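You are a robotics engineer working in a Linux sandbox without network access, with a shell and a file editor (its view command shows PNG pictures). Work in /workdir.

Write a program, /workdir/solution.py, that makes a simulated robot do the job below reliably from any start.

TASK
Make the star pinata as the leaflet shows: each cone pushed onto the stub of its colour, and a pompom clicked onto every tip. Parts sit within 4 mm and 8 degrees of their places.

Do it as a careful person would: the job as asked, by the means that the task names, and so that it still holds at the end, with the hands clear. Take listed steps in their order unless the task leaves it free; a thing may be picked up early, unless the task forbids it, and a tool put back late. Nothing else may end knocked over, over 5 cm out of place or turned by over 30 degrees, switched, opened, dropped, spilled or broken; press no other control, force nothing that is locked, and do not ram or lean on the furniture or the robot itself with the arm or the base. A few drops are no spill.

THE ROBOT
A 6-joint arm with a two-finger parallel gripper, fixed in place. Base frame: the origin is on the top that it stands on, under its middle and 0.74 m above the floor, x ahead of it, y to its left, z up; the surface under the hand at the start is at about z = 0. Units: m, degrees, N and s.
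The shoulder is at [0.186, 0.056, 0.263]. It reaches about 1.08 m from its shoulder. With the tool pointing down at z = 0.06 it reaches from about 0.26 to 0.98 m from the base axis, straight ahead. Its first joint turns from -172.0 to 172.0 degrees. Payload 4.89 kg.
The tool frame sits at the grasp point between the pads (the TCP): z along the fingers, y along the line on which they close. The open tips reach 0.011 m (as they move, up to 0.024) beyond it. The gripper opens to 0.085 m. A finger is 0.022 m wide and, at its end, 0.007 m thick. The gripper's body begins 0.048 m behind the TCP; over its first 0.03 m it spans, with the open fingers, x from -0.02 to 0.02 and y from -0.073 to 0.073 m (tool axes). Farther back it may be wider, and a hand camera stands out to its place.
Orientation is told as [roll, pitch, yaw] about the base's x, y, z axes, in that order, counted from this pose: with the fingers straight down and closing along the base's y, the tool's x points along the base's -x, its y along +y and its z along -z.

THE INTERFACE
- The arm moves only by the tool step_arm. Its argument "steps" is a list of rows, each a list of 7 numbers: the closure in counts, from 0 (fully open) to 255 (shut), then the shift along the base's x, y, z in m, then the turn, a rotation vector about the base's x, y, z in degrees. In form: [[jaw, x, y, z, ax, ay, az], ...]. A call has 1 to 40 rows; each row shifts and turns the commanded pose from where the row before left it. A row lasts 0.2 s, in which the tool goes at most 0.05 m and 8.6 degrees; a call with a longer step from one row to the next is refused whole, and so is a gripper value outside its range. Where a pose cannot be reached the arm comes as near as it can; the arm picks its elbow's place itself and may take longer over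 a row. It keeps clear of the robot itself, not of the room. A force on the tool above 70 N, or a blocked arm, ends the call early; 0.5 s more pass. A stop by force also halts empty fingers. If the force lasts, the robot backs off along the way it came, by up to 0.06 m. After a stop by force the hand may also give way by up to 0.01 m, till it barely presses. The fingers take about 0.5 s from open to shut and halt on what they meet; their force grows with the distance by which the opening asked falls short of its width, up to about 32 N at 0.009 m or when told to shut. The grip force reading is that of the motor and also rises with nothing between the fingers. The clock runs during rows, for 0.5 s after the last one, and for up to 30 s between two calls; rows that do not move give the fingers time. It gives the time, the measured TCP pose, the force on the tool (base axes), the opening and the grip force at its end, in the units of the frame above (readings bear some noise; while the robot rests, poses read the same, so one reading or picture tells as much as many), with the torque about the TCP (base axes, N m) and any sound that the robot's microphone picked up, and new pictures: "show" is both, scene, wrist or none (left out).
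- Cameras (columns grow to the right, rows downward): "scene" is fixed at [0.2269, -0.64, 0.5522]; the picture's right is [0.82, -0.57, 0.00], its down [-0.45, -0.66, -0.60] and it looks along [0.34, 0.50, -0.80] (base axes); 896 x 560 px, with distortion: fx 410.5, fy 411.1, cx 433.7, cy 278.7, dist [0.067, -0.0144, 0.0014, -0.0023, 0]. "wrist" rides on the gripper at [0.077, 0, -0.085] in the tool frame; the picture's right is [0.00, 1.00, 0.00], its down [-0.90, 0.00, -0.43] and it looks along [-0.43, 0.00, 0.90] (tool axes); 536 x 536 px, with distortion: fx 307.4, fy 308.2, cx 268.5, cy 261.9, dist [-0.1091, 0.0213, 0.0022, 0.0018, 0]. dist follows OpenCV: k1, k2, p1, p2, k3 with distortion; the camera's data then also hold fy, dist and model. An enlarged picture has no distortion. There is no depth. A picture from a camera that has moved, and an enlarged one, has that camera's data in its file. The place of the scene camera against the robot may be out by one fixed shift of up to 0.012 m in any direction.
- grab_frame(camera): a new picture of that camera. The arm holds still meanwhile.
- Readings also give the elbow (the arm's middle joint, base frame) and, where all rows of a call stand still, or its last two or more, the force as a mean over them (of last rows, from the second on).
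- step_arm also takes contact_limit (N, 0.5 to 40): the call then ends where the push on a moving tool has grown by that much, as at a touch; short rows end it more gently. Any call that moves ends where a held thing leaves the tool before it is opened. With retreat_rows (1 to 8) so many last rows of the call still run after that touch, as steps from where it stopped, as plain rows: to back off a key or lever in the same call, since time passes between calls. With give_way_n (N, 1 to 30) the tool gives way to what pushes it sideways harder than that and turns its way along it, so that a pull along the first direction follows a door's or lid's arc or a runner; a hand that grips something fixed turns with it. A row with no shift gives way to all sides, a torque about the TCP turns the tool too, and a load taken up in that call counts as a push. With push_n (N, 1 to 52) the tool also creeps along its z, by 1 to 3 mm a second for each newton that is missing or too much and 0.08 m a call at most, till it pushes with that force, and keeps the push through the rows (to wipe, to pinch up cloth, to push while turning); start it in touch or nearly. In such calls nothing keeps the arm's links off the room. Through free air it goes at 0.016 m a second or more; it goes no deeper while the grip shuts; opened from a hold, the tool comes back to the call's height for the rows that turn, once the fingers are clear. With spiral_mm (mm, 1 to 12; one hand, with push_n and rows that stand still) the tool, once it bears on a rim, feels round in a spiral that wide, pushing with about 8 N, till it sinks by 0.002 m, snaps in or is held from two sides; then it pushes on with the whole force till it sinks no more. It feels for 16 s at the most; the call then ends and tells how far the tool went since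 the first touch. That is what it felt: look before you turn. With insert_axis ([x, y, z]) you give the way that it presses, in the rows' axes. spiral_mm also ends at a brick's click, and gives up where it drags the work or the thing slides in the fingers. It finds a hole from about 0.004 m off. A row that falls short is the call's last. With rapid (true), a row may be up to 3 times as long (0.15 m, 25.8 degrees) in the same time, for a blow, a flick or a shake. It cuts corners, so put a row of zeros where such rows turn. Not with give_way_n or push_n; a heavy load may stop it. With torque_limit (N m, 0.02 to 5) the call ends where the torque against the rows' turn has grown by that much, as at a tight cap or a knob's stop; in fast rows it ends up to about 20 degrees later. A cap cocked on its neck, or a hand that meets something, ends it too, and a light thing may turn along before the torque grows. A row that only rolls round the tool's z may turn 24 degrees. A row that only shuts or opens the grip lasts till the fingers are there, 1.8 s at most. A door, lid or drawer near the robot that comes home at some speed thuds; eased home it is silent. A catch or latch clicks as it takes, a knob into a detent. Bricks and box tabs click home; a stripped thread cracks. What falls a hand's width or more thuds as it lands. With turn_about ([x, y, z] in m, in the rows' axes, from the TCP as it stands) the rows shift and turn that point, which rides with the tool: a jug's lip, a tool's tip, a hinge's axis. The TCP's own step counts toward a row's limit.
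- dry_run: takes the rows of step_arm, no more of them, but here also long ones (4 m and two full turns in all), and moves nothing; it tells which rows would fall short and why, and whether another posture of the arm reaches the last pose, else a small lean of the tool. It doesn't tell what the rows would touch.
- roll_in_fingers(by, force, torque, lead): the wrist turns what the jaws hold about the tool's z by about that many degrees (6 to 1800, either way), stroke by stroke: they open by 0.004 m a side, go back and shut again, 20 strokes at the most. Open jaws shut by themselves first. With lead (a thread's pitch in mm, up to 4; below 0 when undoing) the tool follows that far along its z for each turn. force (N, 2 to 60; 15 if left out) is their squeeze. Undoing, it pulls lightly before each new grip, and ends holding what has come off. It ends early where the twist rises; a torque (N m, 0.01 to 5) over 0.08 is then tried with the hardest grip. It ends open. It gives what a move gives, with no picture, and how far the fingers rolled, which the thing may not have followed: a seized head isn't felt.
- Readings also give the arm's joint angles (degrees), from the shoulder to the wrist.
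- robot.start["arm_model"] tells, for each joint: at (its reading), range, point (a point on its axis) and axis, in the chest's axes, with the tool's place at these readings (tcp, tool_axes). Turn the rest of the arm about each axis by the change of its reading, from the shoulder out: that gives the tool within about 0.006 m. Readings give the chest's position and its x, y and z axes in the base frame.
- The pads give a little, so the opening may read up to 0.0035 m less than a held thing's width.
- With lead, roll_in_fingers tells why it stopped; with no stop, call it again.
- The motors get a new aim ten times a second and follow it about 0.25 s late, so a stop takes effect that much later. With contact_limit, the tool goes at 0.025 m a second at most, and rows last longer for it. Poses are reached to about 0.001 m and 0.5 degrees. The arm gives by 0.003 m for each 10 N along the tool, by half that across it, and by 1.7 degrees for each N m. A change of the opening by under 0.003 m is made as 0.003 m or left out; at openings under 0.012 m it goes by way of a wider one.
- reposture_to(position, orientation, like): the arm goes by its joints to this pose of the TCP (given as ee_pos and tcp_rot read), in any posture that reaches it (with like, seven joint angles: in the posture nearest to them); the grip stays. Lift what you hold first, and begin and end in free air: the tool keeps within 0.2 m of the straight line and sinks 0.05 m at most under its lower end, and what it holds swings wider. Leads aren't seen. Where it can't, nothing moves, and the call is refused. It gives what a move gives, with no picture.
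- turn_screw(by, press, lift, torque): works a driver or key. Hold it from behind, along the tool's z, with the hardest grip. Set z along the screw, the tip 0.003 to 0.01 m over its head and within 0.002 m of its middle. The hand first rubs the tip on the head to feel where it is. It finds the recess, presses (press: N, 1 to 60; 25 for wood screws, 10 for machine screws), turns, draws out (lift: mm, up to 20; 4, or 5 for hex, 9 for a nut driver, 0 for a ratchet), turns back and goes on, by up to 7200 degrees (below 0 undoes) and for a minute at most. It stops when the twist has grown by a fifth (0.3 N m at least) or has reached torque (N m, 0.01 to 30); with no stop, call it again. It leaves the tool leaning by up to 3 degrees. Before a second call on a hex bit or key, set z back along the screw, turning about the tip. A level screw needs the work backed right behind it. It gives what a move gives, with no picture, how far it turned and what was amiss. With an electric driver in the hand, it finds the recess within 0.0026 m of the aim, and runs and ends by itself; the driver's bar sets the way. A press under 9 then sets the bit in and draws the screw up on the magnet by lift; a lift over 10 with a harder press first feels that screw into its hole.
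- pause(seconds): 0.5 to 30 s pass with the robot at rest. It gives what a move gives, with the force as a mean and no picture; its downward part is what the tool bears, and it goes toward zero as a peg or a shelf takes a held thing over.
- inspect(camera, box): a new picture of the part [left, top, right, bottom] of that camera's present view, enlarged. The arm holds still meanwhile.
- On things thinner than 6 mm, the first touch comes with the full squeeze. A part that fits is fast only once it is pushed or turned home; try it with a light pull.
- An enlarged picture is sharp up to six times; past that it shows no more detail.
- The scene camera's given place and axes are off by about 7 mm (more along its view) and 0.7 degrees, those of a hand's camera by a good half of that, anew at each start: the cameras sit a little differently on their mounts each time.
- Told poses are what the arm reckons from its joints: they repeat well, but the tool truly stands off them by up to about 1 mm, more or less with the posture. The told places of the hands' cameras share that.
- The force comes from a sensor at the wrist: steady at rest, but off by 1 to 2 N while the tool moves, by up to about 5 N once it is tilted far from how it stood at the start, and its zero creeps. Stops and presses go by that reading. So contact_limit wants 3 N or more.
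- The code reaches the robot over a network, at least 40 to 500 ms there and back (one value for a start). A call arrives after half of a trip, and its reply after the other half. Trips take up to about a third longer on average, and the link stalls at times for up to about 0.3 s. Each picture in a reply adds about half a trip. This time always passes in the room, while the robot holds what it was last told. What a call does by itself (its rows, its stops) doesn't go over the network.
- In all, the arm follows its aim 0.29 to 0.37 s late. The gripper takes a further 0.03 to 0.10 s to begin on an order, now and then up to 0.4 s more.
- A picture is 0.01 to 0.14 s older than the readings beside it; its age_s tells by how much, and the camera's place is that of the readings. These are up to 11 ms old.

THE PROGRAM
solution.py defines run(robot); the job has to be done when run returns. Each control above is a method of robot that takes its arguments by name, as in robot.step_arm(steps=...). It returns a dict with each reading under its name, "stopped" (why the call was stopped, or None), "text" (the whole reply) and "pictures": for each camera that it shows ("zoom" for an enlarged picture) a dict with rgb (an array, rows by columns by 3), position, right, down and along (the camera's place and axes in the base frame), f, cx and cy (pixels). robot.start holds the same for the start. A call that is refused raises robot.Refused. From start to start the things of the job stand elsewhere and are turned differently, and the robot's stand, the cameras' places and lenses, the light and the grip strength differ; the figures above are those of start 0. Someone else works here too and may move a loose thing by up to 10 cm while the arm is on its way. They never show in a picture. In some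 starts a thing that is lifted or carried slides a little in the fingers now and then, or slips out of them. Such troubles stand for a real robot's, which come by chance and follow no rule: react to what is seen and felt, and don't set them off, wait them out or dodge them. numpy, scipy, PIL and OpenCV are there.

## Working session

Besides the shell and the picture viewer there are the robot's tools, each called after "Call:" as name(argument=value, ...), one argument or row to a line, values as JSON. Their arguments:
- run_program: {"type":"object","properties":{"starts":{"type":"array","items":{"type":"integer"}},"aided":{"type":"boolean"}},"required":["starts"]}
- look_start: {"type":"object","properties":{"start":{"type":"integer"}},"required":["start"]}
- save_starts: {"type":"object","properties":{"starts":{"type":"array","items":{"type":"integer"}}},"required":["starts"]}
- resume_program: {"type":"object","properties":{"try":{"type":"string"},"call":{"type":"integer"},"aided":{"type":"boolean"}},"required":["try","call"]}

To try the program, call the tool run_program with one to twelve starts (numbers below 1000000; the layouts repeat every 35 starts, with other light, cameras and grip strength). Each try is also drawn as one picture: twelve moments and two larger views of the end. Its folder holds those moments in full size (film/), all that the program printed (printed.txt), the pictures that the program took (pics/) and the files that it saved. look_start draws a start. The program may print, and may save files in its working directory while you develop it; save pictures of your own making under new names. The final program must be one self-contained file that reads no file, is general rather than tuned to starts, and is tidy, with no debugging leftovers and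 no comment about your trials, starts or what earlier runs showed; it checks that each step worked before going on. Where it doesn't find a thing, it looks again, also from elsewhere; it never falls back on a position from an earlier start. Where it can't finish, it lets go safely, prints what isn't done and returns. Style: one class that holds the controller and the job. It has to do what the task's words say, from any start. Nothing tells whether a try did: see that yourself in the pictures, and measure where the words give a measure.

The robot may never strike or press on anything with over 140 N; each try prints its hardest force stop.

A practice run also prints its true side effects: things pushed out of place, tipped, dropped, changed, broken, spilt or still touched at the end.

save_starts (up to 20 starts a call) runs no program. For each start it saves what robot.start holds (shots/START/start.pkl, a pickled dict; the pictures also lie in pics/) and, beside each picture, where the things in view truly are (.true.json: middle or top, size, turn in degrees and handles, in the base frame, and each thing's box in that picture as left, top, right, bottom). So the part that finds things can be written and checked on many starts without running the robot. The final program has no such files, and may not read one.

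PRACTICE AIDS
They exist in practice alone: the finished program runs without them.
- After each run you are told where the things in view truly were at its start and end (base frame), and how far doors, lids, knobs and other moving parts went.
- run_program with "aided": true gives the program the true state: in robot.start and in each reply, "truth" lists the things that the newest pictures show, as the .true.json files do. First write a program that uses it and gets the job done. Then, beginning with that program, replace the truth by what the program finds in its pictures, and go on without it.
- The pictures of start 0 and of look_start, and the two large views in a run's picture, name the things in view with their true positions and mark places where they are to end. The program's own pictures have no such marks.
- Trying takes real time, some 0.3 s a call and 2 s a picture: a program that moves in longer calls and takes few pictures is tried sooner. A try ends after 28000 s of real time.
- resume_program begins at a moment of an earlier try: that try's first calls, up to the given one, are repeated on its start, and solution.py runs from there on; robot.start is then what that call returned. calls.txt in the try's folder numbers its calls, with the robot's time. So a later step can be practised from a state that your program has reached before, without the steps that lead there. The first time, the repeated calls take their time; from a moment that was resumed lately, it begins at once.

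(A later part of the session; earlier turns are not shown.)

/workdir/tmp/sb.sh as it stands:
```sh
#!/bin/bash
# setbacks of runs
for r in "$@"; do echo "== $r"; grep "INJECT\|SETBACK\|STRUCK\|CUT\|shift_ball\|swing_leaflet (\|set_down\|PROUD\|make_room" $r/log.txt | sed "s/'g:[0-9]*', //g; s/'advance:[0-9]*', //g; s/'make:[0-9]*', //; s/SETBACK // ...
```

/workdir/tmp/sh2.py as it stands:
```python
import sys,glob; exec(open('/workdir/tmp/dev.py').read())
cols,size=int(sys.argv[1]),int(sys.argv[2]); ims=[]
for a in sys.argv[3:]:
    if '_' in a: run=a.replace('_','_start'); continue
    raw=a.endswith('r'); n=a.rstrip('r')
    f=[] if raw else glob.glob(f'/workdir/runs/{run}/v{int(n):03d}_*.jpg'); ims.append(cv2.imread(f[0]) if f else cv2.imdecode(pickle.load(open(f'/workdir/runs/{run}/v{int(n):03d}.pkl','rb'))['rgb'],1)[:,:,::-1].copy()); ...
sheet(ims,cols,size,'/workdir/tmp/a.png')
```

Call:
run_program(
  starts=[8,12,14,15,18],
  aided=true,
)

```text
start 8: the program ran to its end; ended at 1544 s after 1053 calls; force stops 0; side effects: none; picture: runs/048_start8/film.png
truly, at the start (base frame, m): pinata ball middle [0.548, -0.27, 0.092], turned -4.0 degrees; red cone middle [1.046, -0.188, 0.05], turned 152.0 degrees; yellow cone middle [0.287, -0.247, 0.05], turned -69.0 degrees; blue cone middle [0.769, -0.051, 0.05], turned -81.0 degrees; orange cone middle [0.382, -0.201, 0.05], turned -106.0 degrees; green cone middle [0.94, -0.386, 0.05], turned -58.0 degrees; purple cone middle [0.513, -0.133, 0.05], turned -127.0 degrees; pink cone middle [0.784, -0.316, 0.05], turned -5.0 degrees; gold rosette middle [0.42, -0.405, 0.005], turned 19.0 degrees; white pompom middle [0.252, -0.428, 0.013], turned -91.0 degrees; white pompom middle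 [0.274, -0.338, 0.013], turned -97.0 degrees; white pompom middle [0.291, -0.177, 0.013], turned -100.0 degrees; white pompom middle [0.678, -0.168, 0.013], turned 168.0 degrees; white pompom middle [0.829, -0.224, 0.013], turned -82.0 degrees; white pompom middle [0.685, -0.359, 0.013], turned -112.0 degrees; white pompom middle [0.954, 0.001, 0.013], turned 95.0 degrees
truly, at the end (base frame, m): pinata ball middle [0.552, -0.267, 0.092], turned -2.0 degrees; red cone middle [0.658, -0.27, 0.117], turned 99.0 degrees; yellow cone middle [0.608, -0.178, 0.117], turned -36.0 degrees; blue cone middle [0.503, -0.175, 0.117], turned 9.0 degrees; orange cone middle [0.447, -0.264, 0.117], turned -30.0 degrees; green cone middle [0.497, -0.357, 0.117], turned 148.0 degrees; purple cone middle [0.602, -0.361, 0.117], turned 16.0 degrees; pink cone middle [0.552, -0.267, 0.213], turned -15.0 degrees; gold rosette middle [0.552, -0.267, 0.159], turned 39.0 degrees; white pompom middle [0.636, -0.134, 0.123], turned -41.0 degrees; white pompom middle [0.471, -0.402, 0.123], turned -17.0 degrees; white pompom middle [0.625, -0.406, 0.123], turned 58.0 degrees; white pompom middle [0.709, -0.271, 0.123], turned -100.0 degrees; white pompom middle [0.395, -0.263, 0.124], turned -72.0 degrees; white pompom middle [0.552, -0.267, 0.264], turned -112.0 degrees; white pompom middle [0.478, -0.129, 0.124], turned -168.0 degrees
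fitted 15 clicked 7 setbacks 3 pics 179 cpu 44

start 12: the program ran to its end; ended at 1598 s after 1049 calls; force stops 0; side effects: none; picture: runs/048_start12/film.png
truly, at the start (base frame, m): pinata ball middle [0.559, -0.486, 0.092], turned 105.0 degrees; red cone middle [0.881, -0.514, 0.05], turned 137.0 degrees; yellow cone middle [0.429, -0.289, 0.05], turned -112.0 degrees; blue cone middle [0.969, -0.396, 0.05], turned 149.0 degrees; orange cone middle [0.366, -0.479, 0.05], turned 178.0 degrees; green cone middle [0.695, -0.34, 0.05], turned 35.0 degrees; purple cone middle [0.136, -0.296, 0.05], turned 29.0 degrees; pink cone middle [0.776, -0.423, 0.05], turned -77.0 degrees; gold rosette middle [0.341, -0.177, 0.005], turned 92.0 degrees; white pompom middle [0.262, -0.451, 0.013], turned -60.0 degrees; white pompom middle [0.358, -0.299, 0.013], turned 26.0 degrees; white pompom middle [0.087, -0.407, 0.013], turned 170.0 degrees; white pompom middle [0.412, -0.354, 0.013], turned 70.0 degrees; white pompom middle [0.602, -0.217, 0.013], turned -2.0 degrees; white pompom middle [0.702, -0.258, 0.013], turned 38.0 degrees; white pompom middle [0.655, -0.206, 0.013], turned 78.0 degrees
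truly, at the end (base frame, m): pinata ball middle [0.525, -0.448, 0.092], turned 97.0 degrees; red cone middle [0.512, -0.344, 0.117], turned -170.0 degrees; yellow cone middle [0.428, -0.407, 0.117], turned -125.0 degrees; blue cone middle [0.441, -0.512, 0.117], turned -42.0 degrees; orange cone middle [0.537, -0.553, 0.117], turned 3.0 degrees; green cone middle [0.621, -0.49, 0.117], turned 86.0 degrees; purple cone middle [0.608, -0.384, 0.117], turned -49.0 degrees; pink cone middle [0.525, -0.448, 0.213], turned -107.0 degrees; gold rosette middle [0.525, -0.448, 0.159], turned 96.0 degrees; white pompom middle [0.649, -0.353, 0.124], turned -53.0 degrees; white pompom middle [0.668, -0.511, 0.124], turned -100.0 degrees; white pompom middle [0.505, -0.293, 0.124], turned -179.0 degrees; white pompom middle [0.525, -0.448, 0.264], turned 70.0 degrees; white pompom middle [0.38, -0.387, 0.123], turned 142.0 degrees; white pompom middle [0.401, -0.544, 0.124], turned 105.0 degrees; white pompom middle [0.542, -0.604, 0.124], turned -174.0 degrees
fitted 15 clicked 7 setbacks 2 pics 180 cpu 47

start 14: the program ran to its end; ended at 1609 s after 1116 calls; force stops 0; side effects: none; picture: runs/048_start14/film.png
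truly, at the start (base frame, m): pinata ball middle [0.361, -0.578, 0.092], turned 157.0 degrees; red cone middle [0.226, -0.396, 0.05], turned 105.0 degrees; yellow cone middle [0.39, -0.93, 0.05], turned -5.0 degrees; blue cone middle [0.41, -0.318, 0.05], turned -133.0 degrees; orange cone middle [0.35, -0.732, 0.05], turned -108.0 degrees; green cone middle [0.494, -0.27, 0.05], turned -20.0 degrees; purple cone middle [0.443, -0.808, 0.05], turned -128.0 degrees; pink cone middle [0.198, -0.482, 0.05], turned -75.0 degrees; gold rosette middle [0.539, -0.74, 0.005], turned -43.0 degrees; white pompom middle [0.28, -0.723, 0.013], turned -61.0 degrees; white pompom middle [0.229, -0.88, 0.013], turned 30.0 degrees; white pompom middle [0.362, -0.844, 0.013], turned -156.0 degrees; white pompom middle [0.287, -0.266, 0.013], turned 12.0 degrees; white pompom middle [0.446, -0.446, 0.013], turned 15.0 degrees; white pompom middle [0.236, -0.192, 0.013], turned 32.0 degrees; white pompom middle [0.341, -0.383, 0.013], turned -129.0 degrees
truly, at the end (base frame, m): pinata ball middle [0.36, -0.563, 0.092], turned 149.0 degrees; red cone middle [0.269, -0.51, 0.117], turned 58.0 degrees; yellow cone middle [0.267, -0.614, 0.117], turned -73.0 degrees; blue cone middle [0.358, -0.669, 0.117], turned -1.0 degrees; orange cone middle [0.45, -0.617, 0.117], turned -139.0 degrees; green cone middle [0.451, -0.511, 0.117], turned -65.0 degrees; purple cone middle [0.361, -0.458, 0.117], turned -5.0 degrees; pink cone middle [0.36, -0.564, 0.213], turned -52.0 degrees; gold rosette middle [0.36, -0.563, 0.159], turned -46.0 degrees; white pompom middle [0.494, -0.643, 0.124], turned -116.0 degrees; white pompom middle [0.357, -0.72, 0.123], turned 171.0 degrees; white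 pompom middle [0.222, -0.639, 0.123], turned -42.0 degrees; white pompom middle [0.36, -0.564, 0.264], turned 45.0 degrees; white pompom middle [0.36, -0.407, 0.124], turned -166.0 degrees; white pompom middle [0.496, -0.485, 0.123], turned -68.0 degrees; white pompom middle [0.225, -0.485, 0.125], turned -126.0 degrees
fitted 15 clicked 7 setbacks 2 pics 192 cpu 76

start 15: the program ran to its end; ended at 1868 s after 1187 calls; force stops 0; side effects: none; picture: runs/048_start15/film.png
truly, at the start (base frame, m): pinata ball middle [0.373, -0.41, 0.092], turned 114.0 degrees; red cone middle [0.182, -0.247, 0.05], turned 165.0 degrees; yellow cone middle [0.227, -0.732, 0.05], turned 15.0 degrees; blue cone middle [0.492, 0.041, 0.05], turned -58.0 degrees; orange cone middle [0.538, -0.802, 0.05], turned 39.0 degrees; green cone middle [0.222, -0.507, 0.05], turned 131.0 degrees; purple cone middle [0.348, -0.708, 0.05], turned -135.0 degrees; pink cone middle [0.548, -0.44, 0.05], turned -176.0 degrees; gold rosette middle [0.488, -0.887, 0.005], turned 125.0 degrees; white pompom middle [0.467, -0.805, 0.013], turned -168.0 degrees; white pompom middle [0.346, -0.545, 0.013], turned -25.0 degrees; white pompom middle [0.494, -0.59, 0.013], turned -90.0 degrees; white pompom middle [0.416, -0.153, 0.013], turned 46.0 degrees; white pompom middle [0.168, -0.11, 0.013], turned -165.0 degrees; white pompom middle [0.407, -0.084, 0.013], turned 135.0 degrees; white pompom middle [0.476, -0.166, 0.013], turned 173.0 degrees
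truly, at the end (base frame, m): pinata ball middle [0.428, -0.294, 0.092], turned 116.0 degrees; red cone middle [0.381, -0.2, 0.117], turned 73.0 degrees; yellow cone middle [0.323, -0.287, 0.117], turned -86.0 degrees; blue cone middle [0.369, -0.381, 0.117], turned -45.0 degrees; orange cone middle [0.474, -0.389, 0.117], turned 41.0 degrees; green cone middle [0.533, -0.3, 0.117], turned -93.0 degrees; purple cone middle [0.487, -0.207, 0.117], turned 137.0 degrees; pink cone middle [0.428, -0.294, 0.213], turned -173.0 degrees; gold rosette middle [0.427, -0.294, 0.159], turned 86.0 degrees; white pompom middle [0.585, -0.302, 0.124], turned -82.0 degrees; white pompom middle [0.272, -0.284, 0.124], turned -88.0 degrees; white pompom middle [0.357, -0.154, 0.123], turned 40.0 degrees; white pompom middle [0.428, -0.294, 0.264], turned 40.0 degrees; white pompom middle [0.339, -0.423, 0.124], turned -166.0 degrees; white pompom middle [0.495, -0.436, 0.123], turned -137.0 degrees; white pompom middle [0.516, -0.164, 0.124], turned -33.0 degrees
fitted 15 clicked 7 setbacks 7 pics 218 cpu 133

start 18: the program ran to its end; ended at 1497 s after 1064 calls; force stops 0; side effects: none; picture: runs/048_start18/film.png
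truly, at the start (base frame, m): pinata ball middle [0.665, -0.063, 0.092], turned 132.0 degrees; red cone middle [0.431, 0.319, 0.05], turned -42.0 degrees; yellow cone middle [0.964, -0.322, 0.05], turned -142.0 degrees; blue cone middle [0.506, 0.065, 0.05], turned 150.0 degrees; orange cone middle [0.99, -0.498, 0.05], turned 95.0 degrees; green cone middle [0.74, 0.036, 0.05], turned 42.0 degrees; purple cone middle [0.748, -0.448, 0.05], turned -34.0 degrees; pink cone middle [0.457, -0.024, 0.05], turned 107.0 degrees; gold rosette middle [0.57, -0.311, 0.005], turned -54.0 degrees; white pompom middle [0.738, -0.38, 0.013], turned -145.0 degrees; white pompom middle [0.766, -0.297, 0.013], turned 60.0 degrees; white pompom middle [0.868, -0.163, 0.013], turned 2.0 degrees; white pompom middle [0.433, -0.146, 0.013], turned 152.0 degrees; white pompom middle [0.353, 0.177, 0.013], turned -176.0 degrees; white pompom middle [0.495, 0.145, 0.013], turned 105.0 degrees; white pompom middle [0.38, -0.117, 0.013], turned -169.0 degrees
truly, at the end (base frame, m): pinata ball middle [0.666, -0.058, 0.092], turned 131.0 degrees; red cone middle [0.597, 0.021, 0.117], turned -5.0 degrees; yellow cone middle [0.562, -0.078, 0.117], turned -75.0 degrees; blue cone middle [0.632, -0.158, 0.117], turned 158.0 degrees; orange cone middle [0.735, -0.137, 0.117], turned 43.0 degrees; green cone middle [0.769, -0.037, 0.117], turned -170.0 degrees; purple cone middle [0.699, 0.042, 0.117], turned 157.0 degrees; pink cone middle [0.666, -0.059, 0.213], turned 116.0 degrees; gold rosette middle [0.666, -0.059, 0.159], turned -23.0 degrees; white pompom middle [0.666, -0.059, 0.264], turned -116.0 degrees; white pompom middle [0.564, 0.061, 0.123], turned 48.0 degrees; white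 pompom middle [0.819, -0.027, 0.123], turned -74.0 degrees; white pompom middle [0.714, 0.091, 0.124], turned 132.0 degrees; white pompom middle [0.616, -0.207, 0.123], turned -23.0 degrees; white pompom middle [0.769, -0.176, 0.125], turned -128.0 degrees; white pompom middle [0.512, -0.087, 0.124], turned 99.0 degrees
fitted 15 clicked 7 setbacks 3 pics 192 cpu 49
```

```bash
cd /workdir; cp -r src src_ctx9b; for s in 8 12 14 15 18; do tmp/sb.sh runs/048_start$s | uniq -f1 -c | cut -c1-130 | head -30; grep "examine" runs/048_start$s/log.txt | grep -v upright; done
```

```text
      1 == runs/048_start8
      1 [934] the pompom has not clicked ['click:1765']
      1 [1164] the pompom does not go on ['fetch:1883', 'fit:1732']
      1 [1177] INJECTED DROP pompom white [0.7511, -0.2752, 0.1722] thud
      1 [1180] the pompom has slipped from the fingers ['travel:1107', 'send:1974', 'send:966', 'note:959']
      1 == runs/048_start12
      1 [115] shift_ball (True, [559.7, -487.0], 105, 'to', [519.7, -447.0], 105, 17.8)
      1 [1140] the pompom has not clicked ['click:1765']
      1 [1376] INJECTED DROP pompom white [0.7072, -0.3169, 0.0906] None
      1 [1379] the pompom has slipped from the fingers ['travel:1107', 'send:1974', 'send:966', 'note:959']
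      1 [1475] shift_ball (False, [531.7, -461.7], 109, 'to', [531.7, -461.7], 89, 43.1)
      1 == runs/048_start14
      1 [99] shift_ball (True, [359.4, -577.7], 157, 'to', [359.4, -577.7], 147, 17.8)
      1 [142]   make_room cpu 25
      1 [176] set_down -> [183.2, -736.6]
      1 [1038] the pompom is not where it was ['fetch:1881', 'pick:1559']
      1 [1260] INJECTED DROP pompom white [0.181, -0.8053, 0.0518] None
      1 [1262] the pompom has slipped from the fingers ['glide:987', 'send:1974', 'send:966', 'note:959']
      1 [1379] set_down -> [193.2, -800.1]
      1 [1502] CUT [-87.3  41.  143.7 210.   71.8 147.1] stopped in row 16: the force on the tool changed by as much as was asked;
      1 [1505] set_down -> [295.7, -431.7]
      1 == runs/048_start15
      1 [110] shift_ball (True, [373.1, -410.1], 114, 'to', [433.1, -410.1], 114, 17.8)
      1 [145]   make_room cpu 17
      1 [345] INJECTED DROP cone green [0.4374, -0.5379, 0.1395] thud
      1 [350] the cone has slipped from the fingers ['travel:1107', 'send:1974', 'send:966', 'note:959']
      1 [361] shift_ball (True, [432.7, -411.0], 114, 'to', [372.7, -291.0], 114, 17.8)
      1 [392] shift_ball (True, [373.3, -291.1], 114, 'to', [433.3, -291.1], 114, 17.8)
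      1 [448]   make_room cpu 58
      1 [491] CUT [ -65.3   38.   108.3  145.9   89.5 -125.1] stopped in row 16: the force on the tool changed by as much as was a
      1 [494] set_down -> [415.4, -484.8]
      1 [829] the rosette is not where it was ['fetch:1881', 'pick:1559']
      1 [1207] the pompom has not clicked ['click:1765']
      1 [1252] INJECTED DROP pompom white [0.4562, -0.0922, 0.126] None
      1 [1256] the pompom has slipped from the fingers ['travel:1107', 'send:1974', 'send:966', 'note:959']
      1 [1285] the fingers have missed the pompom ['fetch:1881', 'pick:1567']
      1 [1412] INJECTED DROP pompom white [0.543, -0.4542, 0.1241] None
      1 [1415] the pompom has slipped from the fingers ['travel:1107', 'send:1974', 'send:966', 'note:959']
      1 [1533] INJECTED DROP pompom white [0.3482, -0.5259, 0.1446] thud
      1 [1539] the pompom has slipped from the fingers ['travel:1107', 'send:1974', 'send:966', 'note:959']
      1 [1578] set_down -> [224.0, -440.4]
[1270]   examine 143 [394.9, -89.1] lying -15
[1428]   examine 165 [552.8, -514.2] lying 204
[1552]   examine 182 [246.8, -449.2] lying 285
[1686]   examine 198 [337.9, -102.6] lying 21
[1778]   examine 209 [223.6, -440.3] lying 300
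      1 == runs/048_start18
      1 [345] INJECTED DROP cone yellow [0.8235, -0.2867, 0.1248] None
      1 [349] the cone has slipped from the fingers ['travel:1107', 'send:1974', 'send:966', 'note:959']
      1 [549] set_down -> [844.9, -246.5]
      1 [1241] INJECTED DROP pompom white [0.7574, -0.2634, 0.1005] thud
      1 [1244] the pompom has slipped from the fingers ['travel:1107', 'send:1974', 'send:966', 'note:959']
      1 [1283] set_down -> [755.2, -292.7]
      1 [1316] INJECTED DROP pompom white [0.3961, -0.1287, 0.0634] None
      1 [1319] the pompom has slipped from the fingers ['travel:1107', 'send:1974', 'send:966', 'note:959']
[1256]   examine 161 [820.0, -251.0] lying 165
[1414]   examine 183 [754.7, -294.6] lying 0
```

```bash
cd /workdir && grep -B5 -A7 "not where it was" runs/048_start14/log.txt | cut -c1-150; echo; grep -B4 -A8 "rosette is not where" runs/048_start15/log.txt | cut -c1-150; echo; grep -B4 -A4 "have missed" runs/048_start15/log.txt | cut -c1-150; echo;  grep -B14 "does not go on" runs/048_start8/log.txt | cut -c1-260
```

```text
[1020] ---- call 711 fitted 10 clicked 2
[1026] look_at_ball -> (116, [350.8, -582.2], 147.5, 5)
[1032]   examine 118 [445.2, -445.5] upright 0
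[1032] pick ('pompom', 'white', 'upright', [445.2, -445.5], 42, ('purple',))
[1038]   refit 119 [0.0, 0.0] share 0.00 upright 0
[1038] SETBACK the pompom is not where it was ['advance:1914', 'fetch:1881', 'g:2006', 'pick:1559']
[1038] ---- call 724 fitted 10 clicked 2
[1046] look_at_ball -> (121, [351.4, -581.8], 147.5, 4)
[1046] survey ([('pompom', 'white')], (0.42, array([ 0.4452, -0.4455,  0.    ])))
[1050] survey -> (1, [])
[1055]   examine 124 [403.9, -363.3] upright 0
[1055] pick ('pompom', 'white', 'upright', [403.9, -363.3], 42, ('purple',))
[1059]   refit 125 [-0.1, -0.5] share 0.96 upright 0

[813] ---- call 482 fitted 6 clicked 0
[819] look_at_ball -> (90, [431.9, -290.2], 113.9, 9)
[825] pick ('rosette', 'yellow', 'upright', [487.6, -887.0], 24, ('pink',))
[829]   refit 92 [0.7, 2.0] share 0.43 upright 0
[829] SETBACK the rosette is not where it was ['advance:1914', 'fetch:1881', 'g:2006', 'pick:1559']
[829] ---- call 493 fitted 6 clicked 0
[838] look_at_ball -> (94, [432.1, -290.1], 113.9, 8)
[838] survey ([('rosette', 'yellow')], (0.42, array([ 0.4876, -0.887 ,  0.    ])))
[844] survey -> (1, [])
[848] pick ('rosette', 'yellow', 'upright', [487.9, -887.5], 24, ('pink',))
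[851]   refit 97 [0.6, 2.0] share 0.48 upright 0
[861] pick -> (0.0536, 34.9)
[861] fit ('rosette', 'pink')

[1263] look_at_ball -> (141, [415.0, -287.7], 114.4, 5)
[1270]   examine 143 [394.9, -89.1] lying -15
[1270] pick ('pompom', 'white', 'lying', [394.9, -89.1], 60, ('purple',))
[1277]   refit 144 [0.3, -0.3] share 0.96 lying -16
[1285] SETBACK the fingers have missed the pompom ['advance:1914', 'fetch:1881', 'g:2006', 'pick:1567']
[1288] ---- call 815 fitted 10 clicked 2
[1296] look_at_ball -> (146, [415.4, -288.2], 114.4, 5)
[1302]   examine 148 [476.3, -165.8] upright 0
[1302] pick ('pompom', 'white', 'upright', [476.3, -165.8], 42, ('purple',))

[1055]   refit 125 [0.5, 0.3] share 0.80 upright 0
[1065] pick -> (0.0241, 21.1)
[1065] fit ('pompom', 'red')
[1066]   rings 126 [0.4, 0.1] 0.26
[1080]   fit_piece red [127, 128] shift [-1.7, 2.0, -2.5] tilt 0.9 share 0.58
[1081]   rings 129 [-1.7, 0.7] 0.16
[1096]   slide -1.1/11.0 True end(h,v) [-0.3, 0.4] 2(-0.9,0.9):2.5(0.1,0.5) 2(-0.3,0.4):2.3(-0.1,0.5)
[1101]   slide-off -3.6/11.0 False end(h,v) [-0.3, -0.2] 
[1112]   slide -1.0/11.0 True end(h,v) [0.0, -0.2] 1(-0.7,-0.0):0.3(-0.4,-1.0) 2(-0.7,0.3):1.6(-0.5,-1.1) 2(0.0,-0.3):3.3(-1.0,-0.4) 2(0.0,-0.2):3.4(-1.1,-0.7)
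[1117]   slide-off -3.3/11.0 False end(h,v) [-0.1, -0.8] -0(0.0,-0.0):1.4(-0.7,-1.4) -1(-0.9,-0.2):0.6(-0.3,-1.3) -2(-0.1,-0.8):0.6(-0.9,-1.2)
[1131]   slide 0.4/11.0 True end(h,v) [-0.6, 0.7] 1(-0.7,-0.1):-1.1(-0.5,-0.6) 2(-0.7,0.5):1.9(-0.6,0.5) 2(-0.7,0.3):4.4(-0.7,0.9) 2(0.0,0.5):2.1(-1.1,0.6) 4(-0.6,0.7):5.0(-0.3,0.8)
[1139]   slide-off -4.1/11.0 False end(h,v) [-0.0, 0.5] 
[1155]   slide 0.8/11.0 True end(h,v) [-0.2, 1.2] 3(-1.1,0.3):1.0(-0.3,1.0) 4(-0.2,0.5):5.2(-0.4,2.5) 4(-0.2,1.2):4.6(-0.2,2.5)
[1163]   slide-off -4.0/11.0 False end(h,v) [0.2, 0.7] -0(0.0,-0.5):1.0(-0.1,1.1) -2(-0.5,0.3):0.0(-0.5,0.9)
[1164] SETBACK the pompom does not go on ['advance:1914', 'fetch:1883', 'g:2006', 'fit:1732']
```

```bash
cd /workdir && python tmp/sh2.py 4 340 048_15 92 97 143 144 048_8 126 129 127 128; grep -n "pick ('pompom', 'white', 'lying'" -A3 runs/048_start15/log.txt | cut -c1-120; sed -n 808,816p runs/048_start15/calls.txt | cut -c1-200
```

```text
174:[1270] pick ('pompom', 'white', 'lying', [394.9, -89.1], 60, ('purple',))
175-[1277]   refit 144 [0.3, -0.3] share 0.96 lying -16
176-[1285] SETBACK the fingers have missed the pompom ['advance:1914', 'fetch:1881', 'g:2006', 'pick:1567']
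177-[1288] ---- call 815 fitted 10 clicked 2
--
205:[1428] pick ('pompom', 'white', 'lying', [552.8, -514.2], 52, ('red',))
206-[1435]   refit 166 [-1.0, 0.4] share 0.89 lying 204
207-[1445] pick -> (0.0236, 19.9)
208-[1445] fit ('pompom', 'red')
--
230:[1552] pick ('pompom', 'white', 'lying', [246.8, -449.2], 120, ('yellow',))
231-[1564]   refit 183 [-0.6, -0.2] share 0.80 lying 285
232-[1569] pick -> (0.0236, 20.7)
233-[1578] set_down -> [224.0, -440.4]
--
252:[1686] pick ('pompom', 'white', 'lying', [337.9, -102.6], 52, ('orange',))
253-[1694]   refit 199 [-0.5, -0.2] share 0.90 lying 20
254-[1704] pick -> (0.0239, 20.2)
255-[1704] fit ('pompom', 'orange')
--
267:[1778] pick ('pompom', 'white', 'lying', [223.6, -440.3], 60, ('yellow',))
268-[1783]   refit 210 [0.2, -0.8] share 0.91 lying 299
269-[1793] pick -> (0.0236, 20.1)
270-[1793] fit ('pompom', 'yellow')
808 1279.6 s step_arm
809 1280.6 s step_arm
810 1281.7 s step_arm
811 1282.7 s step_arm
812 1283.8 s step_arm
813 1285.0 s step_arm
814 1286.2 s step_arm
815 1288.1 s step_arm
816 1293.4 s step_arm
```

View /workdir/tmp/a.png

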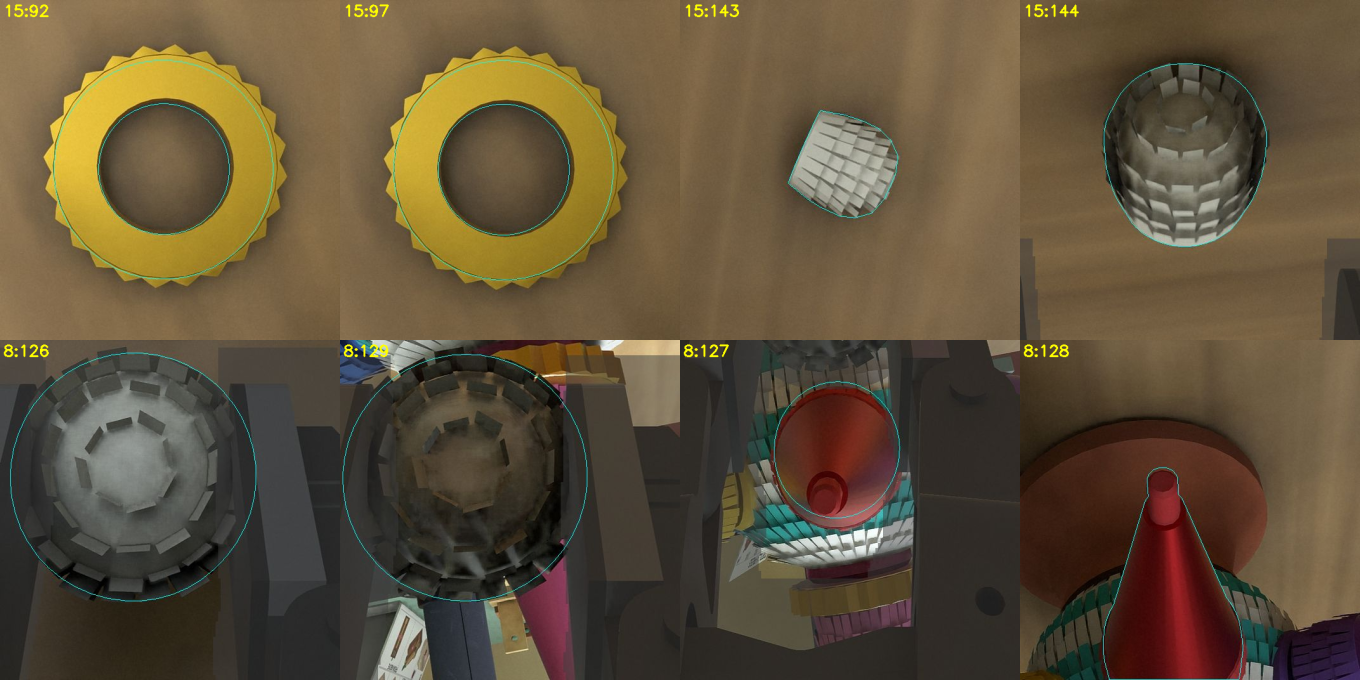

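```bash
cd /workdir && ls && wc -l src/*.py && cat build.sh
```

```text
__pycache__
build.sh
pics
runs
shots
solution.py
src
src_ctx5
src_ctx7a
src_ctx8a
src_ctx9a
src_ctx9b
start0
tmp
   267 src/a_head.py
   583 src/b_vision.py
   259 src/c_motion.py
   202 src/d_plan.py
   217 src/e_look.py
   422 src/f_job.py
    48 src/x_exp.py
     4 src/y_exp.py
   127 src/z_debug.py
  2129 total
#!/bin/bash
# ./build.sh [extra files...]
cd /workdir; cat src/a_head.py src/b_vision.py src/c_motion.py src/d_plan.py src/e_look.py src/f_job.py "$@" > solution.py; python -m py_compile solution.py && wc -l solution.py
```

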